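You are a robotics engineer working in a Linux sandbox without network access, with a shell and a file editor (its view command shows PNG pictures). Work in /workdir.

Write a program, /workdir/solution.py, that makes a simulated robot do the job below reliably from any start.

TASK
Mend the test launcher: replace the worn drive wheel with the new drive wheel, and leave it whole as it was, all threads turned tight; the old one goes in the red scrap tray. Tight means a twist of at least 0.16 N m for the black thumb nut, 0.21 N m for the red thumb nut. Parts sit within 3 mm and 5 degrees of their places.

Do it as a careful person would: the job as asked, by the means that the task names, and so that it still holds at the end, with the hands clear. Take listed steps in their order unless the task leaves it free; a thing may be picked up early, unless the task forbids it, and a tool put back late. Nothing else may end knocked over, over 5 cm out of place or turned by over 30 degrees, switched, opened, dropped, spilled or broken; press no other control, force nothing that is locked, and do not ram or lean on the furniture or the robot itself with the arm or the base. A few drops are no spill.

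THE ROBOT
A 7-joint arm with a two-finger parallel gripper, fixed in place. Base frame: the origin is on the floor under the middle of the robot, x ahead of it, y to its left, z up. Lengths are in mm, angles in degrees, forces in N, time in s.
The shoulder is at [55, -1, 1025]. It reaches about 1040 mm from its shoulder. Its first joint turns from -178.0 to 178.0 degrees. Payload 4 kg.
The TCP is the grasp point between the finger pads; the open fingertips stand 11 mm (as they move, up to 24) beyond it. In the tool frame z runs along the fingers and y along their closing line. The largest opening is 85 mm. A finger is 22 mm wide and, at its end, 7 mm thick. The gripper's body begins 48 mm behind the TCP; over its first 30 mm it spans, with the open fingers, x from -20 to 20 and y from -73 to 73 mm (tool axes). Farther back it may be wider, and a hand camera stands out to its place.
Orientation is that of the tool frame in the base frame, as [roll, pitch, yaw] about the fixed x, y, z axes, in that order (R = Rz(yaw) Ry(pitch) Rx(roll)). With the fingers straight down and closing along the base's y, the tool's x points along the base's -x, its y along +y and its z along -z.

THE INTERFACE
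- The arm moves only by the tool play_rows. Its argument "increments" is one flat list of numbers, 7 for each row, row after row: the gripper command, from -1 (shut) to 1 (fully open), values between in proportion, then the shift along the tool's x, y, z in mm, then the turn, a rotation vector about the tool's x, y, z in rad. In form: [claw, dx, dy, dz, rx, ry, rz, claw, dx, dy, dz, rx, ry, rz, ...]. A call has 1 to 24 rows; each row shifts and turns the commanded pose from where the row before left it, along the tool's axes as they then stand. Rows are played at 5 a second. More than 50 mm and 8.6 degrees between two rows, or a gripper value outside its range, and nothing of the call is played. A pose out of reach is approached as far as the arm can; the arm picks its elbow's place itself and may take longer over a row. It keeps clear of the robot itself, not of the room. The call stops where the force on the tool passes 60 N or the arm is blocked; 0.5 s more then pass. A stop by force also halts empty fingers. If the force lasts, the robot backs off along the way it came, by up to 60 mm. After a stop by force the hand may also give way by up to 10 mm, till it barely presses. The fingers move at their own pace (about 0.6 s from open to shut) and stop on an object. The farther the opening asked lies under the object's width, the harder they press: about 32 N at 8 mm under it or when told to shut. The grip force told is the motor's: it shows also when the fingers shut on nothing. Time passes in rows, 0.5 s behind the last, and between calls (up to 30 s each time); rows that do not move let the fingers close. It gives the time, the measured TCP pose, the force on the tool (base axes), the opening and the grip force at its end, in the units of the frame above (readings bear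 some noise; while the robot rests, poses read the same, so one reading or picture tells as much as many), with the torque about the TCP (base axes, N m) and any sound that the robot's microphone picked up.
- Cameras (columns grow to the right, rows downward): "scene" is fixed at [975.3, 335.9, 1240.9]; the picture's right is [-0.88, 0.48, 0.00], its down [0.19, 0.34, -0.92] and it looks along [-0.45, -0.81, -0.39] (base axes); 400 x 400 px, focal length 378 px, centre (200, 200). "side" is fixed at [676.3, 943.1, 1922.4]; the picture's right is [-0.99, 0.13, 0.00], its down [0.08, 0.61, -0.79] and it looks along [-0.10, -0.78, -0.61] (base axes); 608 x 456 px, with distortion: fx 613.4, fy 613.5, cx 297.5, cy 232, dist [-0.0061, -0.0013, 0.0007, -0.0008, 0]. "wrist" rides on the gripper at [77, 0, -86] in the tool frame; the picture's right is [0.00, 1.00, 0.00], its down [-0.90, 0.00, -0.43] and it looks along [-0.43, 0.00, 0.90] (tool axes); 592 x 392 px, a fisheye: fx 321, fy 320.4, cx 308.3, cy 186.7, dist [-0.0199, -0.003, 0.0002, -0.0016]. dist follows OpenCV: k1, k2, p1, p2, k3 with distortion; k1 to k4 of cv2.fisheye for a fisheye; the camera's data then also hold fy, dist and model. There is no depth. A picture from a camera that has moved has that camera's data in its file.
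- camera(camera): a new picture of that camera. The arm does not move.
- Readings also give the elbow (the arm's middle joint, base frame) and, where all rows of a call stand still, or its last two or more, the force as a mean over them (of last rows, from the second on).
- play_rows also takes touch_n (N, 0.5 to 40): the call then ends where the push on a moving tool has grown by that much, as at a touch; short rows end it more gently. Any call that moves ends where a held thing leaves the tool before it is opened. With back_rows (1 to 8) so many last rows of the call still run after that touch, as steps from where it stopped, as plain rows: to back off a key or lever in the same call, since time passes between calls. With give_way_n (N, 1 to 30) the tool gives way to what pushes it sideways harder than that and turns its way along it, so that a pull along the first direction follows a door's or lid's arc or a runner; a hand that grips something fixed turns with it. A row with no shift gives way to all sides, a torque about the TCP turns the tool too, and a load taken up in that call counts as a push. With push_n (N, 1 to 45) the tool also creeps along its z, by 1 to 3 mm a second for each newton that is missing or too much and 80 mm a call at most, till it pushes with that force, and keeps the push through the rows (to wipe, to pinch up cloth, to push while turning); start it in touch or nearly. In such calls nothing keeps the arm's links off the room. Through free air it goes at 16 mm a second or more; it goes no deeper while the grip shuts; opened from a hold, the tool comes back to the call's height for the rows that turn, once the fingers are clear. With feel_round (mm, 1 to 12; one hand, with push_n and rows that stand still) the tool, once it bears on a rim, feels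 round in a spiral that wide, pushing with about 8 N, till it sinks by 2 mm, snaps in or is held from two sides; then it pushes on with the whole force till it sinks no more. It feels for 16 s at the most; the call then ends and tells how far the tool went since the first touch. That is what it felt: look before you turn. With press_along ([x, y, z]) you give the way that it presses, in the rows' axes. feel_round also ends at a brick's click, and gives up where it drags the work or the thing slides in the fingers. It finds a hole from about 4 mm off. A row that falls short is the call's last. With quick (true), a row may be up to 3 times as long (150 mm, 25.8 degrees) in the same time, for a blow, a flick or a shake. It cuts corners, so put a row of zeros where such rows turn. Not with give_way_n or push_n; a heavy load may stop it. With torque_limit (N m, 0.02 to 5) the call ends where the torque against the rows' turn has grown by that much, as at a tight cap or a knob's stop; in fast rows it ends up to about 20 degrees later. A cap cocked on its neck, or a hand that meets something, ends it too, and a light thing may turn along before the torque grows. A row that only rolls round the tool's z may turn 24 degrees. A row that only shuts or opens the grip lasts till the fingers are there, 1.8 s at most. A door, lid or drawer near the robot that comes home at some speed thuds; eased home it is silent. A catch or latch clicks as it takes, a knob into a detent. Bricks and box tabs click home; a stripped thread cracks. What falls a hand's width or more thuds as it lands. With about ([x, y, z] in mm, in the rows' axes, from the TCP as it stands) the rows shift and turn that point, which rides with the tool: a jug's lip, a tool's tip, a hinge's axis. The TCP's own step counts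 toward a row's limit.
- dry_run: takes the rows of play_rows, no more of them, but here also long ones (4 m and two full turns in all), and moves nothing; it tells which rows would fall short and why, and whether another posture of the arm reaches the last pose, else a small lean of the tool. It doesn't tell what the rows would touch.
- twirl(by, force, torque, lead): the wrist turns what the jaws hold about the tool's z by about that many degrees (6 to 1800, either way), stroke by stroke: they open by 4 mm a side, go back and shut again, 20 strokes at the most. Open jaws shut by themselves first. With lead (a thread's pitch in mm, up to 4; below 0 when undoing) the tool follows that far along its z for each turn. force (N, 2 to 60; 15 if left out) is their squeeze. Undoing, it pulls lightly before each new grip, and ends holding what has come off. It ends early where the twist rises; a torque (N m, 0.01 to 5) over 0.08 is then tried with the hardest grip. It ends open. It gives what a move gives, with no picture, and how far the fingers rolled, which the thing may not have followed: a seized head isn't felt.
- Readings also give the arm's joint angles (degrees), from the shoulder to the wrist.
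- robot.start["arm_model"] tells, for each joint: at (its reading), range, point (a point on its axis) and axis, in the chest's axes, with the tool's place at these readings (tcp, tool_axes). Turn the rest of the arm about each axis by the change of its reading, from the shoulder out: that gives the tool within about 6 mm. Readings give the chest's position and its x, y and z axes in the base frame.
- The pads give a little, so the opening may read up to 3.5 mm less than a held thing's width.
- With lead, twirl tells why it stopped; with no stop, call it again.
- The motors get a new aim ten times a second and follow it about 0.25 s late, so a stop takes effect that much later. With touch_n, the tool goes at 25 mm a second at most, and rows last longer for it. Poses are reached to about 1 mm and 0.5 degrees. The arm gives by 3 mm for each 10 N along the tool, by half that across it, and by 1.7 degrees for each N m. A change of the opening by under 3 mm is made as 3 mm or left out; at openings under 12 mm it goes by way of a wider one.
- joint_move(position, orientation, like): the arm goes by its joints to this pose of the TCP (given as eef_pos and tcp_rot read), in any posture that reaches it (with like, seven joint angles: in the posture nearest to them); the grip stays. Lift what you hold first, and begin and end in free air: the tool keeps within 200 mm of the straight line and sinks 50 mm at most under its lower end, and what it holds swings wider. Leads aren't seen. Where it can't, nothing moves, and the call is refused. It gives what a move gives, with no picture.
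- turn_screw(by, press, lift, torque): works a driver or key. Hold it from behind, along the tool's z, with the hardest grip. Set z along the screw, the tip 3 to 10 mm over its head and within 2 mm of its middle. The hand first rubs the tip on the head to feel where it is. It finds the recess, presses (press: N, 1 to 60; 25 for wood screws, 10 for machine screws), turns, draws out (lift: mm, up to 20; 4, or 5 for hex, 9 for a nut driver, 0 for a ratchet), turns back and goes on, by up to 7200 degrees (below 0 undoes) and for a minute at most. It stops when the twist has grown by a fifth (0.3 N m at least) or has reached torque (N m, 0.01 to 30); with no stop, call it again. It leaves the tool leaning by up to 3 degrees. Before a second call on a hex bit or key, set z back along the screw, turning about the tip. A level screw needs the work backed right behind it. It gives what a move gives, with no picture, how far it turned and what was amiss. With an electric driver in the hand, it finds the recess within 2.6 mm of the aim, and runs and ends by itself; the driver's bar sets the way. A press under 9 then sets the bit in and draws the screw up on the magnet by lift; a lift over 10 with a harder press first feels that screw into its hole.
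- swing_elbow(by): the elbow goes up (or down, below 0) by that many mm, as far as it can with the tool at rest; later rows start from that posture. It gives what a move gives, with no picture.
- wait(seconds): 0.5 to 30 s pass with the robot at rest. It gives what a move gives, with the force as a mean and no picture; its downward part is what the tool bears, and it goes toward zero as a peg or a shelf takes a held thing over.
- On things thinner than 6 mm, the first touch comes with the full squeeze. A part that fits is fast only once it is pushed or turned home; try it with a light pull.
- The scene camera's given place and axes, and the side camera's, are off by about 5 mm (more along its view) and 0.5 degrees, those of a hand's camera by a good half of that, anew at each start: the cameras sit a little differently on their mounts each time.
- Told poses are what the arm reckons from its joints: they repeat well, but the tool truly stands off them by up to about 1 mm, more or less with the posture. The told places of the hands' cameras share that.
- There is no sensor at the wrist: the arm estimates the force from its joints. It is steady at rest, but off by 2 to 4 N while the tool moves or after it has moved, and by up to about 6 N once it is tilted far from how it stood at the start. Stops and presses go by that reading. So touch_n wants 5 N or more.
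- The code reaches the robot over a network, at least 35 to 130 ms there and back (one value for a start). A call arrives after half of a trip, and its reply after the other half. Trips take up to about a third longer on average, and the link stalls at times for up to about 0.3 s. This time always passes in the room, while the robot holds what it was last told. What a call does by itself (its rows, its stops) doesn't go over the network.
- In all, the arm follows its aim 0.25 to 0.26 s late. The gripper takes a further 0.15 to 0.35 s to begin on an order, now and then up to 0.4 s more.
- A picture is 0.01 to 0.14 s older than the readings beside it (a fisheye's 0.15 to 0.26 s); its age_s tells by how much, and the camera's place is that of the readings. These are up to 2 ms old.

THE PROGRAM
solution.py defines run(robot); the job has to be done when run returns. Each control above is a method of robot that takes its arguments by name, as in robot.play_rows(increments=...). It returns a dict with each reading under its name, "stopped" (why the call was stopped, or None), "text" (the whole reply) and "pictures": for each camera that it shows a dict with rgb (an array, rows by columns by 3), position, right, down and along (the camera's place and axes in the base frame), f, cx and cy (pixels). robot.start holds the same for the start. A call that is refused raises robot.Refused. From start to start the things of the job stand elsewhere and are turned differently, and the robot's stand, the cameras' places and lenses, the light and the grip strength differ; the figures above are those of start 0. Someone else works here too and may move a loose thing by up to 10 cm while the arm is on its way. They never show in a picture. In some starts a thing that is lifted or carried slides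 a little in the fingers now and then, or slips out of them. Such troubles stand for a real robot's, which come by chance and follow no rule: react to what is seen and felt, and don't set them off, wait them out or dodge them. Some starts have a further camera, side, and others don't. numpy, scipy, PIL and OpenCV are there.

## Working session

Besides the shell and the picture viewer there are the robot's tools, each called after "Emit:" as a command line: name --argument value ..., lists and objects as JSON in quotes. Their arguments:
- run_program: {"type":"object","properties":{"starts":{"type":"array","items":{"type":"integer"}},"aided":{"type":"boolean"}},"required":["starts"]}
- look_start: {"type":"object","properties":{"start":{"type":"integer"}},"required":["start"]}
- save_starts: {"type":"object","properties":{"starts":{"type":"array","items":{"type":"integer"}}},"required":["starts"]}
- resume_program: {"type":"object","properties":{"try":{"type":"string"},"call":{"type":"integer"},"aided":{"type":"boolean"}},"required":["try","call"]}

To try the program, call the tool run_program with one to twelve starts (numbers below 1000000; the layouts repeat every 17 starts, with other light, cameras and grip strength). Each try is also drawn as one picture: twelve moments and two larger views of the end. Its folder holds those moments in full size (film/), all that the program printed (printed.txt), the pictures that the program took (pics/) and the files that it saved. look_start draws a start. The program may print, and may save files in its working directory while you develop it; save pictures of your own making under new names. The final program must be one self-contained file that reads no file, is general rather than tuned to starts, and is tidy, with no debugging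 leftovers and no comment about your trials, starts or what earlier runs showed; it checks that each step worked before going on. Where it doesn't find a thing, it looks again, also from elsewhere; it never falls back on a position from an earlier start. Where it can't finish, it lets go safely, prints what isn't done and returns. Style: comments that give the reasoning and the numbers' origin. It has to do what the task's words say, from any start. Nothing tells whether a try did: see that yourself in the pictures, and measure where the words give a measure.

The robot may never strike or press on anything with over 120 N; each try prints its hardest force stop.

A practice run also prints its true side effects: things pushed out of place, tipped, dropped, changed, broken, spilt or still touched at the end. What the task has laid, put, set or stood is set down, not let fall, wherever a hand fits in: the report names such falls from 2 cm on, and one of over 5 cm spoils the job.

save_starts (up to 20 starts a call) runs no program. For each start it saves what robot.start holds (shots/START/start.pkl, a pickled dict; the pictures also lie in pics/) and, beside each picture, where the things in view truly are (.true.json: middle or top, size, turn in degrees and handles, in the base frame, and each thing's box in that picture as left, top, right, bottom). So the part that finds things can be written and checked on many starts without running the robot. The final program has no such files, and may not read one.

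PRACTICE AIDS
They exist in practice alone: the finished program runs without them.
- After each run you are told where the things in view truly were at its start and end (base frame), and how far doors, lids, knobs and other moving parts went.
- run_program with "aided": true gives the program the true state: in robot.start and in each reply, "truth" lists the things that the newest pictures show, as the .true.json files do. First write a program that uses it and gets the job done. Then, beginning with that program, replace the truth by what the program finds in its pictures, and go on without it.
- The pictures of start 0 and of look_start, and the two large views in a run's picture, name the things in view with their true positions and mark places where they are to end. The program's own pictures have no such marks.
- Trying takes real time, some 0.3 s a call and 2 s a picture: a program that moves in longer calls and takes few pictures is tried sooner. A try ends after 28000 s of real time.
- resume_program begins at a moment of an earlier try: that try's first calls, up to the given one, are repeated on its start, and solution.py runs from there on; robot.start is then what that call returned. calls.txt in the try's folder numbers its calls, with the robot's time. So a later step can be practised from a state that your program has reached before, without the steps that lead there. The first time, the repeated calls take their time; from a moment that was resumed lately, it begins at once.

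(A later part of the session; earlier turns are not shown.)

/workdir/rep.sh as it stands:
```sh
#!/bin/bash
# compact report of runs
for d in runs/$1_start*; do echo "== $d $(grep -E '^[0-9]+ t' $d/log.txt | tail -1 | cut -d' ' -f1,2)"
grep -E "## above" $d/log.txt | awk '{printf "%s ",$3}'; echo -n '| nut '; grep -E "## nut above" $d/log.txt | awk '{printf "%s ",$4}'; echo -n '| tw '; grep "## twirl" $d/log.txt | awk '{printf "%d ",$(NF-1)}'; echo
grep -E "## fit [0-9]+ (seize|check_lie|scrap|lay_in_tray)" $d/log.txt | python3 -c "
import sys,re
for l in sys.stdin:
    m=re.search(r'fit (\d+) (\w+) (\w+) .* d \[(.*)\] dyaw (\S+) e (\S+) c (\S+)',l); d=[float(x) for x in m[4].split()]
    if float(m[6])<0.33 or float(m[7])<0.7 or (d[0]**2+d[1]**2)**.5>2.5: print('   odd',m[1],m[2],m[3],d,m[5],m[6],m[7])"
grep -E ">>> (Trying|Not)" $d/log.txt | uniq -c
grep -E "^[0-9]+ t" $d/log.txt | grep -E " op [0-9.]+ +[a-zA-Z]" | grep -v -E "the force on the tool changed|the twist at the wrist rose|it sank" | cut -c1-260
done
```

Emit:
run_program --starts '[4,101,102,103,104,105,106,107,108,109,110,111]'

```text
start 4: the program ran to its end; ended at 1228 s after 539 calls; force stops 0; side effects: none; picture: runs/015_start4/film.png
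truly, at the start (base frame, mm): wheel guard middle [452.0, -382.0, 860.0], turned -135.0 degrees; drive wheel middle [481.0, -353.0, 814.0], turned -135.0 degrees; drive wheel middle [380.0, -584.0, 751.0], turned -139.0 degrees; black thumb nut middle [481.0, -353.0, 833.0], turned -135.0 degrees; red thumb nut middle [523.0, -311.0, 863.0], turned -135.0 degrees; black thumb nut middle [423.0, -411.0, 833.0], turned -135.0 degrees; red thumb nut middle [382.0, -453.0, 863.0], turned -135.0 degrees; worn drive wheel middle [423.0, -411.0, 814.0], turned -135.0 degrees; red scrap tray top [587.0, -177.0, 743.0], turned -135.0 degrees; scrap tray middle [587.0, -177.0, 755.0], turned -135.0 degrees; leaflet middle [591.0, -601.0, 873.0], turned -130.0 degrees
truly, at the end (base frame, mm): wheel guard middle [452.0, -383.0, 860.0], turned -135.0 degrees; drive wheel middle [481.0, -353.0, 814.0], turned -135.0 degrees; drive wheel middle [423.0, -411.0, 814.0], turned -139.0 degrees; black thumb nut middle [481.0, -353.0, 833.0], turned -135.0 degrees; red thumb nut middle [523.0, -311.0, 863.0], turned 156.0 degrees; black thumb nut middle [423.0, -411.0, 833.0], turned 81.0 degrees; red thumb nut middle [382.0, -453.0, 863.0], turned -25.0 degrees; worn drive wheel middle [586.0, -176.0, 755.0], turned -165.0 degrees; red scrap tray top [587.0, -177.0, 743.0], turned -135.0 degrees; leaflet middle [591.0, -601.0, 873.0], turned -130.0 degrees
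Step: find the launcher, the new wheel and the tray.
Step: take off the red nuts and the guard.
Trying again: stopped in row 3: the held thing left the tool; the commanded pose is now the measured one.
Trying again: stopped in row 7: the force on the tool changed by as much as was asked; the commanded pose now lies on the row's line, as far along as the tool got.
Step: take the worn wheel off and put it in the tray.
Step: fit the new wheel and tighten the black nuts.
Step: fit the guard and tighten the red nuts.
Trying again: the red nut has shifted in the fingers.
Done: the new wheel is in, the launcher is whole and tight, the worn wheel is in the tray.

start 101: the program ran to its end; ended at 1074 s after 707 calls; force stops 0; side effects: none; picture: runs/015_start101/film.png
truly, at the start (base frame, mm): wheel guard middle [488.0, -488.0, 860.0], turned -135.0 degrees; drive wheel middle [517.0, -459.0, 814.0], turned -135.0 degrees; drive wheel middle [583.0, -581.0, 751.0], turned -124.0 degrees; black thumb nut middle [517.0, -459.0, 833.0], turned -135.0 degrees; red thumb nut middle [559.0, -417.0, 863.0], turned -135.0 degrees; black thumb nut middle [459.0, -517.0, 833.0], turned -135.0 degrees; red thumb nut middle [417.0, -559.0, 863.0], turned -135.0 degrees; worn drive wheel middle [459.0, -517.0, 814.0], turned -135.0 degrees; red scrap tray top [622.0, -283.0, 743.0], turned -135.0 degrees; scrap tray middle [622.0, -283.0, 755.0], turned -135.0 degrees
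truly, at the end (base frame, mm): wheel guard middle [400.0, -393.0, 752.0], turned -135.0 degrees; drive wheel middle [517.0, -459.0, 814.0], turned -135.0 degrees; drive wheel middle [570.0, -619.0, 769.0], turned 161.0 degrees; black thumb nut middle [517.0, -459.0, 833.0], turned -135.0 degrees; red thumb nut middle [304.0, -544.0, 747.0], turned 147.0 degrees; black thumb nut middle [231.0, -560.0, 747.0], turned 68.0 degrees; red thumb nut middle [324.0, -616.0, 747.0], turned 83.0 degrees; worn drive wheel middle [622.0, -283.0, 755.0], turned -120.0 degrees; red scrap tray top [622.0, -283.0, 743.0], turned -135.0 degrees; scrap tray middle [622.0, -283.0, 755.0], turned -135.0 degrees
Step: find the launcher, the new wheel and the tray.
Step: take off the red nuts and the guard.
Step: take the worn wheel off and put it in the tray.
Step: fit the new wheel and tighten the black nuts.
Trying again: stopped in row 4: the held thing left the tool; the commanded pose is now the measured one.
Trying again: the new wheel is not to be seen.
Trying again: the new wheel is not to be seen.
Trying again: the new wheel is not to be seen.
Trying again: the new wheel is not to be seen.
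Trying again: the new wheel is not to be seen.
Trying again: the new wheel is not to be seen.
Trying again: the new wheel is not to be seen.
Not done: fit the new wheel and tighten the black nuts, and all that follows it (it kept going wrong).

start 102: the program ran to its end; ended at 1185 s after 456 calls; force stops 0; side effects: none; picture: runs/015_start102/film.png
truly, at the start (base frame, mm): wheel guard middle [594.0, -382.0, 860.0], turned -135.0 degrees; drive wheel middle [623.0, -353.0, 814.0], turned -135.0 degrees; drive wheel middle [512.0, -620.0, 751.0], turned 77.0 degrees; red thumb nut middle [665.0, -311.0, 863.0], turned -135.0 degrees; black thumb nut middle [565.0, -411.0, 833.0], turned -135.0 degrees; red thumb nut middle [523.0, -453.0, 863.0], turned -135.0 degrees; worn drive wheel middle [565.0, -411.0, 814.0], turned -135.0 degrees; red scrap tray top [717.0, -246.0, 745.0], turned 148.0 degrees
truly, at the end (base frame, mm): wheel guard middle [594.0, -382.0, 860.0], turned -135.0 degrees; drive wheel middle [623.0, -353.0, 814.0], turned -135.0 degrees; drive wheel middle [565.0, -411.0, 814.0], turned 16.0 degrees; red thumb nut middle [665.0, -311.0, 863.0], turned 46.0 degrees; red thumb nut middle [523.0, -453.0, 863.0], turned 160.0 degrees; worn drive wheel middle [718.0, -246.0, 757.0], turned -105.0 degrees; red scrap tray top [717.0, -246.0, 745.0], turned 148.0 degrees; scrap tray middle [718.0, -246.0, 757.0], turned 148.0 degrees; leaflet middle [890.0, -568.0, 873.0], turned -134.0 degrees
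Step: find the launcher, the new wheel and the tray.
Step: take off the red nuts and the guard.
Step: take the worn wheel off and put it in the tray.
Step: fit the new wheel and tighten the black nuts.
Step: fit the guard and tighten the red nuts.
Trying again: the guard has shifted in the fingers.
Done: the new wheel is in, the launcher is whole and tight, the worn wheel is in the tray.

start 103: the program ran to its end; ended at 1106 s after 462 calls; force stops 0; side effects: none; picture: runs/015_start103/film.png
truly, at the start (base frame, mm): wheel guard middle [523.0, -382.0, 860.0], turned -135.0 degrees; drive wheel middle [552.0, -353.0, 814.0], turned -135.0 degrees; drive wheel middle [353.0, -525.0, 751.0], turned 78.0 degrees; black thumb nut middle [552.0, -353.0, 833.0], turned -135.0 degrees; red thumb nut middle [594.0, -311.0, 863.0], turned -135.0 degrees; black thumb nut middle [494.0, -411.0, 833.0], turned -135.0 degrees; red thumb nut middle [452.0, -453.0, 863.0], turned -135.0 degrees; worn drive wheel middle [494.0, -411.0, 814.0], turned -135.0 degrees; red scrap tray top [658.0, -177.0, 743.0], turned -135.0 degrees
truly, at the end (base frame, mm): wheel guard middle [524.0, -383.0, 860.0], turned -135.0 degrees; drive wheel middle [552.0, -353.0, 814.0], turned -135.0 degrees; drive wheel middle [494.0, -411.0, 814.0], turned 34.0 degrees; black thumb nut middle [552.0, -353.0, 833.0], turned -135.0 degrees; red thumb nut middle [594.0, -311.0, 863.0], turned 45.0 degrees; black thumb nut middle [494.0, -411.0, 833.0], turned -85.0 degrees; red thumb nut middle [452.0, -453.0, 863.0], turned 87.0 degrees; worn drive wheel middle [659.0, -177.0, 755.0], turned -45.0 degrees; red scrap tray top [658.0, -177.0, 743.0], turned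 -135.0 degrees; leaflet middle [603.0, -578.0, 873.0], turned -126.0 degrees
Step: find the launcher, the new wheel and the tray.
Step: take off the red nuts and the guard.
Step: take the worn wheel off and put it in the tray.
Step: fit the new wheel and tighten the black nuts.
Step: fit the guard and tighten the red nuts.
Done: the new wheel is in, the launcher is whole and tight, the worn wheel is in the tray.

start 104: the program ran to its end; ended at 1146 s after 446 calls; force stops 0; side effects: none; picture: runs/015_start104/film.png
truly, at the start (base frame, mm): wheel guard middle [488.0, -488.0, 860.0], turned -135.0 degrees; drive wheel middle [517.0, -459.0, 814.0], turned -135.0 degrees; drive wheel middle [281.0, -554.0, 751.0], turned 163.0 degrees; red thumb nut middle [559.0, -417.0, 863.0], turned -135.0 degrees; black thumb nut middle [459.0, -517.0, 833.0], turned -135.0 degrees; red thumb nut middle [417.0, -559.0, 863.0], turned -135.0 degrees; worn drive wheel middle [459.0, -517.0, 814.0], turned -135.0 degrees; red scrap tray top [634.0, -383.0, 747.0], turned 135.0 degrees
truly, at the end (base frame, mm): wheel guard middle [488.0, -488.0, 860.0], turned -135.0 degrees; drive wheel middle [517.0, -459.0, 814.0], turned -135.0 degrees; drive wheel middle [459.0, -517.0, 814.0], turned 163.0 degrees; red thumb nut middle [559.0, -417.0, 863.0], turned 17.0 degrees; red thumb nut middle [417.0, -559.0, 863.0], turned 164.0 degrees; worn drive wheel middle [637.0, -382.0, 758.0], turned -135.0 degrees; red scrap tray top [634.0, -383.0, 747.0], turned 135.0 degrees; scrap tray middle [635.0, -382.0, 759.0], turned 135.0 degrees; leaflet middle [774.0, -605.0, 873.0], turned -152.0 degrees
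Step: find the launcher, the new wheel and the tray.
Step: take off the red nuts and the guard.
Step: take the worn wheel off and put it in the tray.
Step: fit the new wheel and tighten the black nuts.
Step: fit the guard and tighten the red nuts.
Done: the new wheel is in, the launcher is whole and tight, the worn wheel is in the tray.

start 105: the program ran to its end; ended at 1065 s after 448 calls; force stops 0; side effects: none; picture: runs/015_start105/film.png
truly, at the start (base frame, mm): wheel guard middle [417.0, -347.0, 860.0], turned -135.0 degrees; drive wheel middle [446.0, -318.0, 814.0], turned -135.0 degrees; drive wheel middle [247.0, -522.0, 751.0], turned 170.0 degrees; red thumb nut middle [488.0, -276.0, 863.0], turned -135.0 degrees; red thumb nut middle [346.0, -417.0, 863.0], turned -135.0 degrees; worn drive wheel middle [388.0, -376.0, 814.0], turned -135.0 degrees; red scrap tray top [552.0, -142.0, 743.0], turned -135.0 degrees; scrap tray middle [552.0, -142.0, 755.0], turned -135.0 degrees
truly, at the end (base frame, mm): wheel guard middle [418.0, -347.0, 860.0], turned -135.0 degrees; drive wheel middle [446.0, -318.0, 814.0], turned -135.0 degrees; drive wheel middle [388.0, -375.0, 814.0], turned -175.0 degrees; red thumb nut middle [488.0, -276.0, 863.0], turned 172.0 degrees; red thumb nut middle [346.0, -417.0, 863.0], turned -142.0 degrees; worn drive wheel middle [552.0, -142.0, 755.0], turned 165.0 degrees; red scrap tray top [552.0, -141.0, 743.0], turned -135.0 degrees; leaflet middle [564.0, -631.0, 873.0], turned -152.0 degrees
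Step: find the launcher, the new wheel and the tray.
Step: take off the red nuts and the guard.
Step: take the worn wheel off and put it in the tray.
Step: fit the new wheel and tighten the black nuts.
Step: fit the guard and tighten the red nuts.
Done: the new wheel is in, the launcher is whole and tight, the worn wheel is in the tray.

start 106: the program ran to its end; ended at 1107 s after 457 calls; force stops 0; side effects: none; picture: runs/015_start106/film.png
truly, at the start (base frame, mm): wheel guard middle [452.0, -382.0, 860.0], turned -135.0 degrees; drive wheel middle [481.0, -353.0, 814.0], turned -135.0 degrees; drive wheel middle [380.0, -584.0, 751.0], turned -139.0 degrees; black thumb nut middle [481.0, -353.0, 833.0], turned -135.0 degrees; red thumb nut middle [523.0, -311.0, 863.0], turned -135.0 degrees; black thumb nut middle [423.0, -411.0, 833.0], turned -135.0 degrees; red thumb nut middle [382.0, -453.0, 863.0], turned -135.0 degrees; worn drive wheel middle [423.0, -411.0, 814.0], turned -135.0 degrees; red scrap tray top [587.0, -177.0, 743.0], turned -135.0 degrees
truly, at the end (base frame, mm): wheel guard middle [452.0, -383.0, 860.0], turned -135.0 degrees; drive wheel middle [481.0, -353.0, 814.0], turned -135.0 degrees; drive wheel middle [423.0, -411.0, 814.0], turned -123.0 degrees; black thumb nut middle [481.0, -353.0, 833.0], turned -135.0 degrees; red thumb nut middle [523.0, -311.0, 863.0], turned -165.0 degrees; black thumb nut middle [423.0, -411.0, 833.0], turned 106.0 degrees; red thumb nut middle [382.0, -453.0, 863.0], turned 148.0 degrees; worn drive wheel middle [588.0, -178.0, 755.0], turned -150.0 degrees; red scrap tray top [587.0, -177.0, 743.0], turned -135.0 degrees; leaflet middle [591.0, -601.0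, 873.0], turned -130.0 degrees
Step: find the launcher, the new wheel and the tray.
Step: take off the red nuts and the guard.
Step: take the worn wheel off and put it in the tray.
Step: fit the new wheel and tighten the black nuts.
Step: fit the guard and tighten the red nuts.
Done: the new wheel is in, the launcher is whole and tight, the worn wheel is in the tray.

start 107: the program ran to its end; ended at 1137 s after 458 calls; force stops 0; side effects: none; picture: runs/015_start107/film.png
truly, at the start (base frame, mm): wheel guard middle [594.0, -382.0, 860.0], turned -135.0 degrees; drive wheel middle [623.0, -353.0, 814.0], turned -135.0 degrees; drive wheel middle [404.0, -522.0, 751.0], turned -166.0 degrees; black thumb nut middle [623.0, -353.0, 833.0], turned -135.0 degrees; red thumb nut middle [665.0, -311.0, 863.0], turned -135.0 degrees; black thumb nut middle [565.0, -411.0, 833.0], turned -135.0 degrees; red thumb nut middle [523.0, -453.0, 863.0], turned -135.0 degrees; worn drive wheel middle [565.0, -411.0, 814.0], turned -135.0 degrees; red scrap tray top [728.0, -251.0, 745.0], turned -25.0 degrees; scrap tray middle [728.0, -251.0, 757.0], turned -25.0 degrees
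truly, at the end (base frame, mm): wheel guard middle [593.0, -383.0, 860.0], turned -135.0 degrees; drive wheel middle [623.0, -353.0, 814.0], turned -135.0 degrees; drive wheel middle [565.0, -411.0, 814.0], turned -167.0 degrees; black thumb nut middle [623.0, -353.0, 833.0], turned -133.0 degrees; red thumb nut middle [665.0, -311.0, 863.0], turned 96.0 degrees; black thumb nut middle [565.0, -411.0, 833.0], turned 73.0 degrees; red thumb nut middle [523.0, -453.0, 863.0], turned 69.0 degrees; worn drive wheel middle [728.0, -250.0, 757.0], turned -90.0 degrees; red scrap tray top [728.0, -251.0, 745.0], turned -25.0 degrees; scrap tray middle [728.0, -250.0, 757.0], turned -25.0 degrees; leaflet middle [894.0, -496.0, 873.0], turned -129.0 degrees
Step: find the launcher, the new wheel and the tray.
Step: take off the red nuts and the guard.
Step: take the worn wheel off and put it in the tray.
Step: fit the new wheel and tighten the black nuts.
Step: fit the guard and tighten the red nuts.
Done: the new wheel is in, the launcher is whole and tight, the worn wheel is in the tray.

start 108: the program ran to its end; ended at 1078 s after 485 calls; force stops 0; side effects: pressed on wallx- with the arm or base; picture: runs/015_start108/film.png
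truly, at the start (base frame, mm): wheel guard middle [452.0, -311.0, 860.0], turned -135.0 degrees; drive wheel middle [481.0, -282.0, 814.0], turned -135.0 degrees; drive wheel middle [231.0, -505.0, 751.0], turned -148.0 degrees; black thumb nut middle [481.0, -282.0, 833.0], turned -135.0 degrees; red thumb nut middle [523.0, -241.0, 863.0], turned -135.0 degrees; black thumb nut middle [423.0, -340.0, 833.0], turned -135.0 degrees; red thumb nut middle [382.0, -382.0, 863.0], turned -135.0 degrees; worn drive wheel middle [423.0, -340.0, 814.0], turned -135.0 degrees; red scrap tray top [587.0, -106.0, 743.0], turned -135.0 degrees; leaflet middle [669.0, -467.0, 873.0], turned -145.0 degrees; scrap tray middle [587.0, -106.0, 755.0], turned -135.0 degrees
truly, at the end (base frame, mm): wheel guard middle [454.0, -311.0, 860.0], turned -135.0 degrees; drive wheel middle [481.0, -282.0, 814.0], turned -135.0 degrees; drive wheel middle [423.0, -340.0, 814.0], turned -132.0 degrees; black thumb nut middle [481.0, -282.0, 833.0], turned -135.0 degrees; red thumb nut middle [523.0, -241.0, 863.0], turned 143.0 degrees; black thumb nut middle [423.0, -340.0, 833.0], turned 82.0 degrees; red thumb nut middle [382.0, -382.0, 863.0], turned -180.0 degrees; worn drive wheel middle [588.0, -107.0, 755.0], turned -145.0 degrees; red scrap tray top [587.0, -106.0, 743.0], turned -135.0 degrees; leaflet middle [669.0, -467.0, 873.0], turned -145.0 degrees
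Step: find the launcher, the new wheel and the tray.
Step: take off the red nuts and the guard.
Trying again: the arm fell short.
Trying again: stopped in row 1: the arm was blocked (upper arm on something outside); the commanded pose is now the measured one.
Trying again: stopped in row 2: the arm was blocked; the commanded pose is now the measured one.
Trying again: stopped in row 5: the arm was blocked (upper arm on something outside); the commanded pose is now the measured one.
Step: take the worn wheel off and put it in the tray.
Step: fit the new wheel and tighten the black nuts.
Step: fit the guard and tighten the red nuts.
Done: the new wheel is in, the launcher is whole and tight, the worn wheel is in the tray.

start 109: the program ran to its end; ended at 1404 s after 609 calls; force stops 0; side effects: none; picture: runs/015_start109/film.png
truly, at the start (base frame, mm): wheel guard middle [523.0, -453.0, 860.0], turned -135.0 degrees; drive wheel middle [552.0, -424.0, 814.0], turned -135.0 degrees; drive wheel middle [379.0, -578.0, 751.0], turned 176.0 degrees; black thumb nut middle [552.0, -424.0, 833.0], turned -135.0 degrees; red thumb nut middle [594.0, -382.0, 863.0], turned -135.0 degrees; black thumb nut middle [494.0, -482.0, 833.0], turned -135.0 degrees; red thumb nut middle [452.0, -523.0, 863.0], turned -135.0 degrees; worn drive wheel middle [494.0, -482.0, 814.0], turned -135.0 degrees; red scrap tray top [658.0, -248.0, 743.0], turned -135.0 degrees; scrap tray middle [658.0, -248.0, 755.0], turned -135.0 degrees
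truly, at the end (base frame, mm): wheel guard middle [524.0, -453.0, 860.0], turned -135.0 degrees; drive wheel middle [552.0, -424.0, 814.0], turned -135.0 degrees; drive wheel middle [494.0, -482.0, 814.0], turned 106.0 degrees; black thumb nut middle [552.0, -424.0, 833.0], turned -135.0 degrees; red thumb nut middle [594.0, -382.0, 863.0], turned -154.0 degrees; black thumb nut middle [494.0, -482.0, 833.0], turned 173.0 degrees; red thumb nut middle [452.0, -523.0, 863.0], turned -25.0 degrees; worn drive wheel middle [657.0, -250.0, 755.0], turned 169.0 degrees; red scrap tray top [658.0, -248.0, 743.0], turned -135.0 degrees; leaflet middle [681.0, -556.0, 873.0], turned -131.0 degrees; scrap tray middle [658.0, -248.0, 755.0], turned -135.0 degrees
Step: find the launcher, the new wheel and the tray.
Step: take off the red nuts and the guard.
Trying again: stopped in row 12: the held thing left the tool; the commanded pose is now the measured one.
Trying again: stopped in row 7: the force on the tool changed by as much as was asked; the commanded pose now lies on the row's line, as far along as the tool got.
Trying again: the jaws did not shut on the red nut.
Step: take the worn wheel off and put it in the tray.
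Step: fit the new wheel and tighten the black nuts.
Step: fit the guard and tighten the red nuts.
Trying again: the red nut has shifted in the fingers.
Trying again: stopped in row 4: the held thing left the tool; the commanded pose is now the measured one.
Done: the new wheel is in, the launcher is whole and tight, the worn wheel is in the tray.

start 110: the program ran to its end; ended at 758 s after 434 calls; force stops 0; side effects: none; picture: runs/015_start110/film.png
truly, at the start (base frame, mm): wheel guard middle [488.0, -346.0, 860.0], turned -135.0 degrees; drive wheel middle [517.0, -317.0, 814.0], turned -135.0 degrees; drive wheel middle [307.0, -411.0, 751.0], turned -8.0 degrees; red thumb nut middle [559.0, -276.0, 863.0], turned -135.0 degrees; red thumb nut middle [417.0, -417.0, 863.0], turned -135.0 degrees; worn drive wheel middle [459.0, -375.0, 814.0], turned -135.0 degrees; red scrap tray top [622.0, -141.0, 743.0], turned -135.0 degrees
truly, at the end (base frame, mm): wheel guard middle [405.0, -248.0, 752.0], turned -135.0 degrees; drive wheel middle [517.0, -317.0, 814.0], turned -135.0 degrees; drive wheel middle [307.0, -411.0, 751.0], turned -8.0 degrees; black thumb nut middle [517.0, -317.0, 833.0], turned -135.0 degrees; red thumb nut middle [664.0, -267.0, 747.0], turned 90.0 degrees; black thumb nut middle [453.0, -323.0, 802.0], turned 168.0 degrees; red thumb nut middle [350.0, -499.0, 747.0], turned 63.0 degrees; worn drive wheel middle [459.0, -375.0, 814.0], turned -135.0 degrees; red scrap tray top [622.0, -141.0, 743.0], turned -135.0 degrees; leaflet middle [730.0, -426.0, 873.0], turned -156.0 degrees; scrap tray middle [622.0, -141.0, 755.0], turned -135.0 degrees
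Step: find the launcher, the new wheel and the tray.
Step: take off the red nuts and the guard.
Step: take the worn wheel off and put it in the tray.
Trying again: stopped in row 1: the held thing left the tool; the commanded pose is now the measured one.
Trying again: the jaws did not shut on the black nut.
Trying again: the jaws did not shut on the black nut.
Trying again: the jaws did not shut on the black nut.
Trying again: the jaws did not shut on the black nut.
Trying again: the jaws did not shut on the black nut.
Trying again: the jaws did not shut on the black nut.
Trying again: the jaws did not shut on the black nut.
Not done: take the worn wheel off and put it in the tray, and all that follows it (it kept going wrong).

start 111: the program ran to its end; ended at 1054 s after 435 calls; force stops 0; side effects: none; picture: runs/015_start111/film.png
truly, at the start (base frame, mm): wheel guard middle [382.0, -453.0, 860.0], turned -135.0 degrees; drive wheel middle [411.0, -424.0, 814.0], turned -135.0 degrees; drive wheel middle [421.0, -547.0, 751.0], turned 108.0 degrees; black thumb nut middle [411.0, -424.0, 833.0], turned -135.0 degrees; red thumb nut middle [453.0, -382.0, 863.0], turned -135.0 degrees; black thumb nut middle [353.0, -482.0, 833.0], turned -135.0 degrees; red thumb nut middle [311.0, -523.0, 863.0], turned -135.0 degrees; worn drive wheel middle [353.0, -482.0, 814.0], turned -135.0 degrees; red scrap tray top [516.0, -247.0, 743.0], turned -135.0 degrees
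truly, at the end (base frame, mm): wheel guard middle [383.0, -452.0, 860.0], turned -135.0 degrees; drive wheel middle [411.0, -424.0, 814.0], turned -135.0 degrees; drive wheel middle [353.0, -481.0, 814.0], turned 63.0 degrees; black thumb nut middle [411.0, -424.0, 833.0], turned -135.0 degrees; red thumb nut middle [453.0, -382.0, 863.0], turned 160.0 degrees; black thumb nut middle [353.0, -482.0, 833.0], turned 83.0 degrees; red thumb nut middle [311.0, -523.0, 863.0], turned 128.0 degrees; worn drive wheel middle [514.0, -247.0, 755.0], turned 176.0 degrees; red scrap tray top [516.0, -248.0, 743.0], turned -135.0 degrees; leaflet middle [514.0, -746.0, 873.0], turned -129.0 degrees
Step: find the launcher, the new wheel and the tray.
Step: take off the red nuts and the guard.
Step: take the worn wheel off and put it in the tray.
Step: fit the new wheel and tighten the black nuts.
Step: fit the guard and tighten the red nuts.
Done: the new wheel is in, the launcher is whole and tight, the worn wheel is in the tray.
```

```bash
cd /workdir
./rep.sh 015 | cut -c1-230
```

```text
== runs/015_start101 707 t1074
| nut | tw 
   odd 253 seize orange [-7.02, 3.73, 0.0] 0.0 0.11 0.4
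   odd 341 seize orange [0.18, -1.73, 0.0] 0.0 0.11 0.39
   odd 373 seize orange [-7.18, 3.75, 0.0] 0.0 0.12 0.4
   odd 405 seize orange [9.2, -7.79, 0.0] 0.0 0.02 0.22
   odd 449 seize orange [1.44, 5.58, 0.0] 0.0 0.12 0.41
   odd 537 seize orange [0.78, 1.36, 0.0] 0.0 0.11 0.4
   odd 553 seize orange [-3.85, 9.1, 0.0] 0.0 0.11 0.42
   odd 585 seize orange [9.78, -6.95, 0.0] 0.0 0.02 0.21
   odd 645 seize orange [-0.98, -2.25, 0.0] 0.0 0.12 0.39
   odd 677 seize orange [-6.92, 2.92, 0.0] 0.0 0.12 0.4
      1 >>> Trying again: stopped in row 4: the held thing left the tool; the commanded pose is now the measured one.
      7 >>> Trying again: the new wheel is not to be seen.
      1 >>> Not done: fit the new wheel and tighten the black nuts, and all that follows it (it kept going wrong).
221 t521 put_on>carry_over>travel 4  p [580.6, -578.7, 878.6] r [180, -15, -45] F [1, -2, 1] T 0.07 op 2.8 stopped in row 4: the held thing left the tool; the commanded pose is now the measured one heard: thud 
== runs/015_start102 456 t1185
21.2 0.62 0.3 0.0 -0.2 -0.4 | nut 0.5 0.5 0.2 0.1 | tw 261 1 0 1 250 11 266 1 
   odd 325 check_lie yellow [-0.34, -0.17, 0.0] -0.15 0.25 0.96
   odd 352 check_lie yellow [0.25, 0.0, 0.0] -0.15 0.24 0.95
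   odd 375 check_lie red [-0.06, 0.25, 0.0] 0.0 0.48 0.36
      1 >>> Trying again: the guard has shifted in the fingers.
== runs/015_start103 462 t1106
0.1 0.3 -0.3 -0.3 4.98 -0.51 | nut 0.3 0.3 -0.2 -0.1 | tw 277 1 1 22 318 1 277 1 
   odd 250 check_lie black [0.34, 0.27, 0.0] 0.0 0.32 0.99
   odd 391 seize red [8.15, 0.52, 0.0] 0.0 0.03 0.0
== runs/015_start104 446 t1146
0.1 0.3 0.3 -0.7 -0.1 | nut 0.2 0.3 -0.2 -0.3 | tw 251 2 21 1 280 1 289 1 
== runs/015_start105 448 t1065
-0.2 -0.3 0.2 -0.3 -0.7 | nut 0.4 0.5 -0.1 0.1 | tw 264 1 23 1 275 1 278 1 
   odd 327 check_lie yellow [0.65, 1.61, 0.0] -0.3 0.29 0.96
== runs/015_start106 457 t1107
20.8 -0.1 0.3 0.2 -0.6 -0.2 | nut 0.4 0.3 0.0 0.0 | tw 265 1 23 1 268 1 286 1 
== runs/015_start107 458 t1137
20.3 -0.0 0.1 0.1 -0.3 -0.3 | nut 0.3 0.5 0.1 -0.2 | tw 264 1 1 2 250 1 272 1 
== runs/015_start108 485 t1078
32.8 0.3 -0.3 0.2 -0.3 -0.7 | nut 0.3 0.3 0.0 -0.1 | tw 265 2 0 1 250 1 290 2 
      1 >>> Trying again: the arm fell short.
      1 >>> Trying again: stopped in row 1: the arm was blocked (upper arm on something outside); the commanded pose is now the measured one.
      1 >>> Trying again: stopped in row 2: the arm was blocked; the commanded pose is now the measured one.
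      1 >>> Trying again: stopped in row 5: the arm was blocked (upper arm on something outside); the commanded pose is now the measured one.
110 t280 park>set_down 1  p [273.4, -381.0, 805.2] r [180, 2, 60] F [4, 2, -4] T 0.02 op 29.2 stopped in row 1: the arm was blocked (upper arm on something outside); the commanded pose is now the measured  
118 t289 remove>take>seize>travel 2  p [275.4, -380.6, 799.9] r [180, 1, 60] F [0, 0, -1] T 0.0 op 85.1 stopped in row 2: the arm was blocked; the commanded pose is now the measured one  
128 t299 remove>take>seize>lower 7 {'touch_n': 10} p [272.6, -387.4, 788.1] r [180, 1, 60] F [1, 2, 0] T -0.05 op 46.0 stopped in row 5: the arm was blocked (upper arm on something outside); the commanded pose is now the measured 
== runs/015_start109 609 t1404
31.1 -0.2 0.2 -0.1 -0.5 3.6 -2.1 | nut 0.3 0.2 -0.1 -0.2 | tw 250 1 1 18 264 1 275 0 
   odd 88 seize red [-1.17, -0.08, 0.0] 0.0 0.48 0.67
   odd 97 seize red [0.05, -0.1, 0.0] 0.0 0.51 0.68
   odd 122 seize red [0.25, -0.25, 0.0] 0.0 0.65 0.67
   odd 268 seize orange [-9.1, 4.29, 0.0] 0.0 0.04 0.0
   odd 313 seize black [0.0, -0.42, 0.0] 0.0 0.3 1.0
   odd 413 seize red [-0.23, -0.98, 0.0] 0.0 0.32 0.6
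   odd 429 seize red [0.75, -1.08, 0.0] 0.0 0.38 0.62
   odd 443 check_lie red [-1.42, 6.14, 0.0] 0.0 0.23 0.65
   odd 455 seize red [-0.33, -0.61, 0.0] 0.0 0.45 0.64
   odd 484 seize red [0.65, -0.29, 0.0] 0.0 0.28 0.59
   odd 500 seize red [0.1, -0.8, 0.0] 0.0 0.35 0.63
   odd 514 check_lie red [1.5, 2.05, 0.0] 0.0 0.19 0.47
      1 >>> Trying again: stopped in row 12: the held thing left the tool; the commanded pose is now the measured one.
      1 >>> Trying again: stopped in row 7: the force on the tool changed by as much as was asked; the commanded pose now lies on the row's line, as far along as the tool got.
      1 >>> Trying again: the jaws did not shut on the red nut.
      1 >>> Trying again: the red nut has shifted in the fingers.
      1 >>> Trying again: stopped in row 4: the held thing left the tool; the commanded pose is now the measured one.
72 t184 remove>park>carry_over>travel 14  p [352.5, -478.8, 914.4] r [-180, 0, -23] F [0, -2, 1] T -0.08 op 0.0 stopped in row 12: the held thing left the tool; the commanded pose is now the measured one heard: thud 
468 t988 fasten>put_on>carry_over>travel 5  p [354.3, -542.0, 879.1] r [-180, 0, -105] F [0, -1, 1] T -0.1 op 0.0 stopped in row 4: the held thing left the tool; the commanded pose is now the measured one  
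570 t1248 fasten>put_on 5 {'push_n': 8, 'feel_round': 5} p [451.6, -523.3, 887.3] r [-180, 1, -180] F [8, -11, 8] T 0.05 op 30.0   chest axes: [[1.0, 0.0, -0.0001], [0.0, 1.0, 0.0003], [0.0001, -0.0003, 1.0]]
== runs/015_start110 434 t758
| nut | tw 
      1 >>> Trying again: stopped in row 1: the held thing left the tool; the commanded pose is now the measured one.
      7 >>> Trying again: the jaws did not shut on the black nut.
      1 >>> Not done: take the worn wheel off and put it in the tray, and all that follows it (it kept going wrong).
167 t422 remove>park>carry_over>travel 17  p [459.0, -376.8, 914.9] r [180, 0, 50] F [1, 0, 0] T -0.11 op 0.0 stopped in row 1: the held thing left the tool; the commanded pose is now the measured one  
== runs/015_start111 435 t1054
-0.1 0.3 -0.4 -0.0 -0.4 | nut 0.4 0.4 0.2 0.1 | tw 292 2 17 1 268 1 268 1 
== runs/015_start4 539 t1228
-0.0 -0.2 0.0 -0.3 5.3 -0.3 | nut 0.5 0.4 0.1 0.1 | tw 254 1 23 2 268 1 261 31 59 1 
   odd 120 seize red [-0.75, -0.47, 0.0] 0.0 0.25 0.58
   odd 136 seize red [-0.57, -0.9, 0.0] 0.0 0.27 0.58
   odd 152 seize red [-1.46, -1.36, 0.0] 0.0 0.46 0.63
   odd 159 seize red [0.0, 0.15, 0.0] 0.0 0.45 0.64
   odd 450 seize red [0.42, -0.42, 0.0] 0.0 0.49 0.63
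   odd 467 check_lie red [-1.16, 1.12, 0.0] 0.0 0.18 0.35
   odd 478 seize red [0.35, 0.08, 0.0] 0.0 0.46 0.66
   odd 495 check_lie red [-1.24, -2.81, 0.0] 0.0 0.36 0.63
      1 >>> Trying again: stopped in row 3: the held thing left the tool; the commanded pose is now the measured one.
      1 >>> Trying again: stopped in row 7: the force on the tool changed by as much as was asked; the commanded pose now lies on the row's line, as far along as the tool got.
      1 >>> Trying again: the red nut has shifted in the fingers.
104 t280 remove>park>carry_over>travel 3  p [267.1, -438.2, 826.4] r [-180, 0, 45] F [-1, 1, -1] T -0.13 op 0.0 stopped in row 3: the held thing left the tool; the commanded pose is now the measured one heard: thud 
```

```bash
cd /workdir && grep -B14 -A22 "arm fell short" runs/015_start108/log.txt | cut -c1-210
```

```text
93 t227 remove>take>seize>unscrew>stroke 18  p [382.1, -381.3, 887.8] r [180, 0, -145] F [-1, 0, 0] T 0.08 op 42.3   
94 t234 remove>take>seize>unscrew>stroke 18  p [382.2, -381.6, 889.2] r [180, 0, -145] F [0, 1, -1] T 0.02 op 41.6   
95 t240 remove>take>seize>unscrew>stroke 18  p [382.5, -381.4, 889.8] r [180, 0, -145] F [0, 1, -1] T 0.14 op 41.6   
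96 t246 remove>take>seize>unscrew>stroke 18  p [382.2, -381.2, 890.8] r [180, 0, -145] F [1, 2, -2] T 0.18 op 42.1   
97 t253 remove>take>seize>unscrew>stroke 18  p [382.5, -381.8, 891.8] r [180, 0, -145] F [0, 1, -1] T 0.11 op 41.6   
98 t259 remove>take>seize>unscrew>stroke 18  p [382.9, -381.3, 891.9] r [-180, 0, -145] F [1, 1, -1] T 0.01 op 42.3   
99 t265 remove>take>seize>unscrew>stroke 18  p [382.5, -381.9, 893.6] r [180, 0, -145] F [0, 1, -1] T 0.02 op 41.6   
100 t269 remove>take>seize>unscrew>stroke 9  p [381.9, -381.8, 894.3] r [-180, 0, 46] F [0, 3, -1] T 0.06 op 29.2   
101 t270 remove>take>seize>unscrew>grip>pinch>jaws 1  p [381.9, -381.9, 894.1] r [-180, 0, 46] F [-1, 4, 0] T 0.04 op 29.2   
102 t272 remove>take>seize>unscrew 7 {'touch_n': 10} p [381.7, -381.5, 902.4] r [-180, 0, 45] F [-1, 1, 0] T 0.05 op 29.2   
103 t272 remove>take 1 {'touch_n': 20} p [381.8, -381.6, 905.4] r [-180, 0, 45] F [-1, 0, 0] T 0.08 op 29.2   
104 t273 remove>park>carry_over>travel 1  p [381.6, -381.5, 916.7] r [-180, 0, 45] F [1, 1, -1] T 0.02 op 29.2   
105 t275 remove>park>carry_over>travel 4  p [272.0, -379.5, 917.0] r [-180, 0, 60] F [0, 0, 1] T 0.15 op 29.2   
106 t276 remove>park>carry_over>travel 3  p [274.3, -380.1, 823.2] r [180, 1, 60] F [0, 0, 0] T -0.02 op 29.2   
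>>> Trying again: the arm fell short.
107 t277 park>carry_over>travel 1  p [272.6, -380.2, 817.1] r [-180, 1, 60] F [0, 0, 0] T 0.06 op 29.2   
108 t278 park>look 2  p [272.7, -380.1, 817.1] r [-180, 1, 60] F [0, 0, 0] T 0.06 op 29.2   
109 camera park>look
110 t280 park>set_down 1  p [273.4, -381.0, 805.2] r [180, 2, 60] F [4, 2, -4] T 0.02 op 29.2 stopped in row 1: the arm was blocked (upper arm on something outside); the commanded pose is now the measured  
>>> Trying again: stopped in row 1: the arm was blocked (upper arm on something outside); the commanded pose is now the measured one.
111 t281 park>carry_over>travel 1  p [272.4, -379.8, 814.7] r [180, 2, 60] F [0, 0, 0] T -0.01 op 29.2   
112 t282 park>look 2  p [272.6, -379.6, 814.5] r [-180, 2, 60] F [0, 1, 0] T -0.01 op 29.2   
113 camera park>look
114 t282 park>set_down 1  p [272.8, -378.9, 801.8] r [180, 2, 60] F [0, 0, -2] T 0.1 op 29.2   
115 t284 park>set_down 5 {'touch_n': 8} p [272.7, -379.9, 782.2] r [180, 2, 60] F [0, -1, 0] T 0.14 op 29.2   
116 t287 park>set_down>feel_down 12 {'touch_n': 7} p [274.1, -381.6, 770.4] r [180, 3, 60] F [1, 0, 0] T 0.1 op 29.2 stopped in row 12: the force on the tool changed by as much as was asked; the commanded pose 
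117 t288 park>set_down>release>jaws 1  p [273.9, -381.6, 770.0] r [180, 3, 60] F [1, 0, 0] T 0.1 op 42.1   
118 t289 remove>take>seize>travel 2  p [275.4, -380.6, 799.9] r [180, 1, 60] F [0, 0, -1] T 0.0 op 85.1 stopped in row 2: the arm was blocked; the commanded pose is now the measured one  
>>> Trying again: stopped in row 2: the arm was blocked; the commanded pose is now the measured one.
119 t290 remove>take>seize>travel 1  p [277.3, -379.8, 810.6] r [180, 0, 60] F [0, -1, 0] T 0.02 op 85.1   
120 t291 remove>take>seize>look 2  p [277.1, -379.5, 811.1] r [180, 0, 60] F [0, 0, -1] T 0.02 op 85.1   
121 camera remove>take>seize>look
   ## fit 121 seize red 29.6 from [ 274.02 -381.91  754.86] d [-0.23 -1.    0.  ] dyaw 0.0 e 0.63 c 1.0
122 t293 remove>take>seize>lower>jaws 1  p [277.4, -379.6, 811.6] r [180, 0, 61] F [-1, 0, -1] T 0.04 op 46.0   
123 t293 remove>take>seize>lower 1  p [274.5, -384.4, 796.9] r [180, 1, 60] F [0, 1, 1] T 0.09 op 46.0   
124 t294 remove>take>seize>lower>centre 1  p [274.8, -382.0, 796.9] r [180, 1, 61] F [1, 1, 0] T 0.04 op 46.0   
125 t295 remove>take>seize>lower>centre 1  p [274.8, -382.2, 797.0] r [180, 1, 61] F [1, 1, 0] T 0.03 op 46.0   
```

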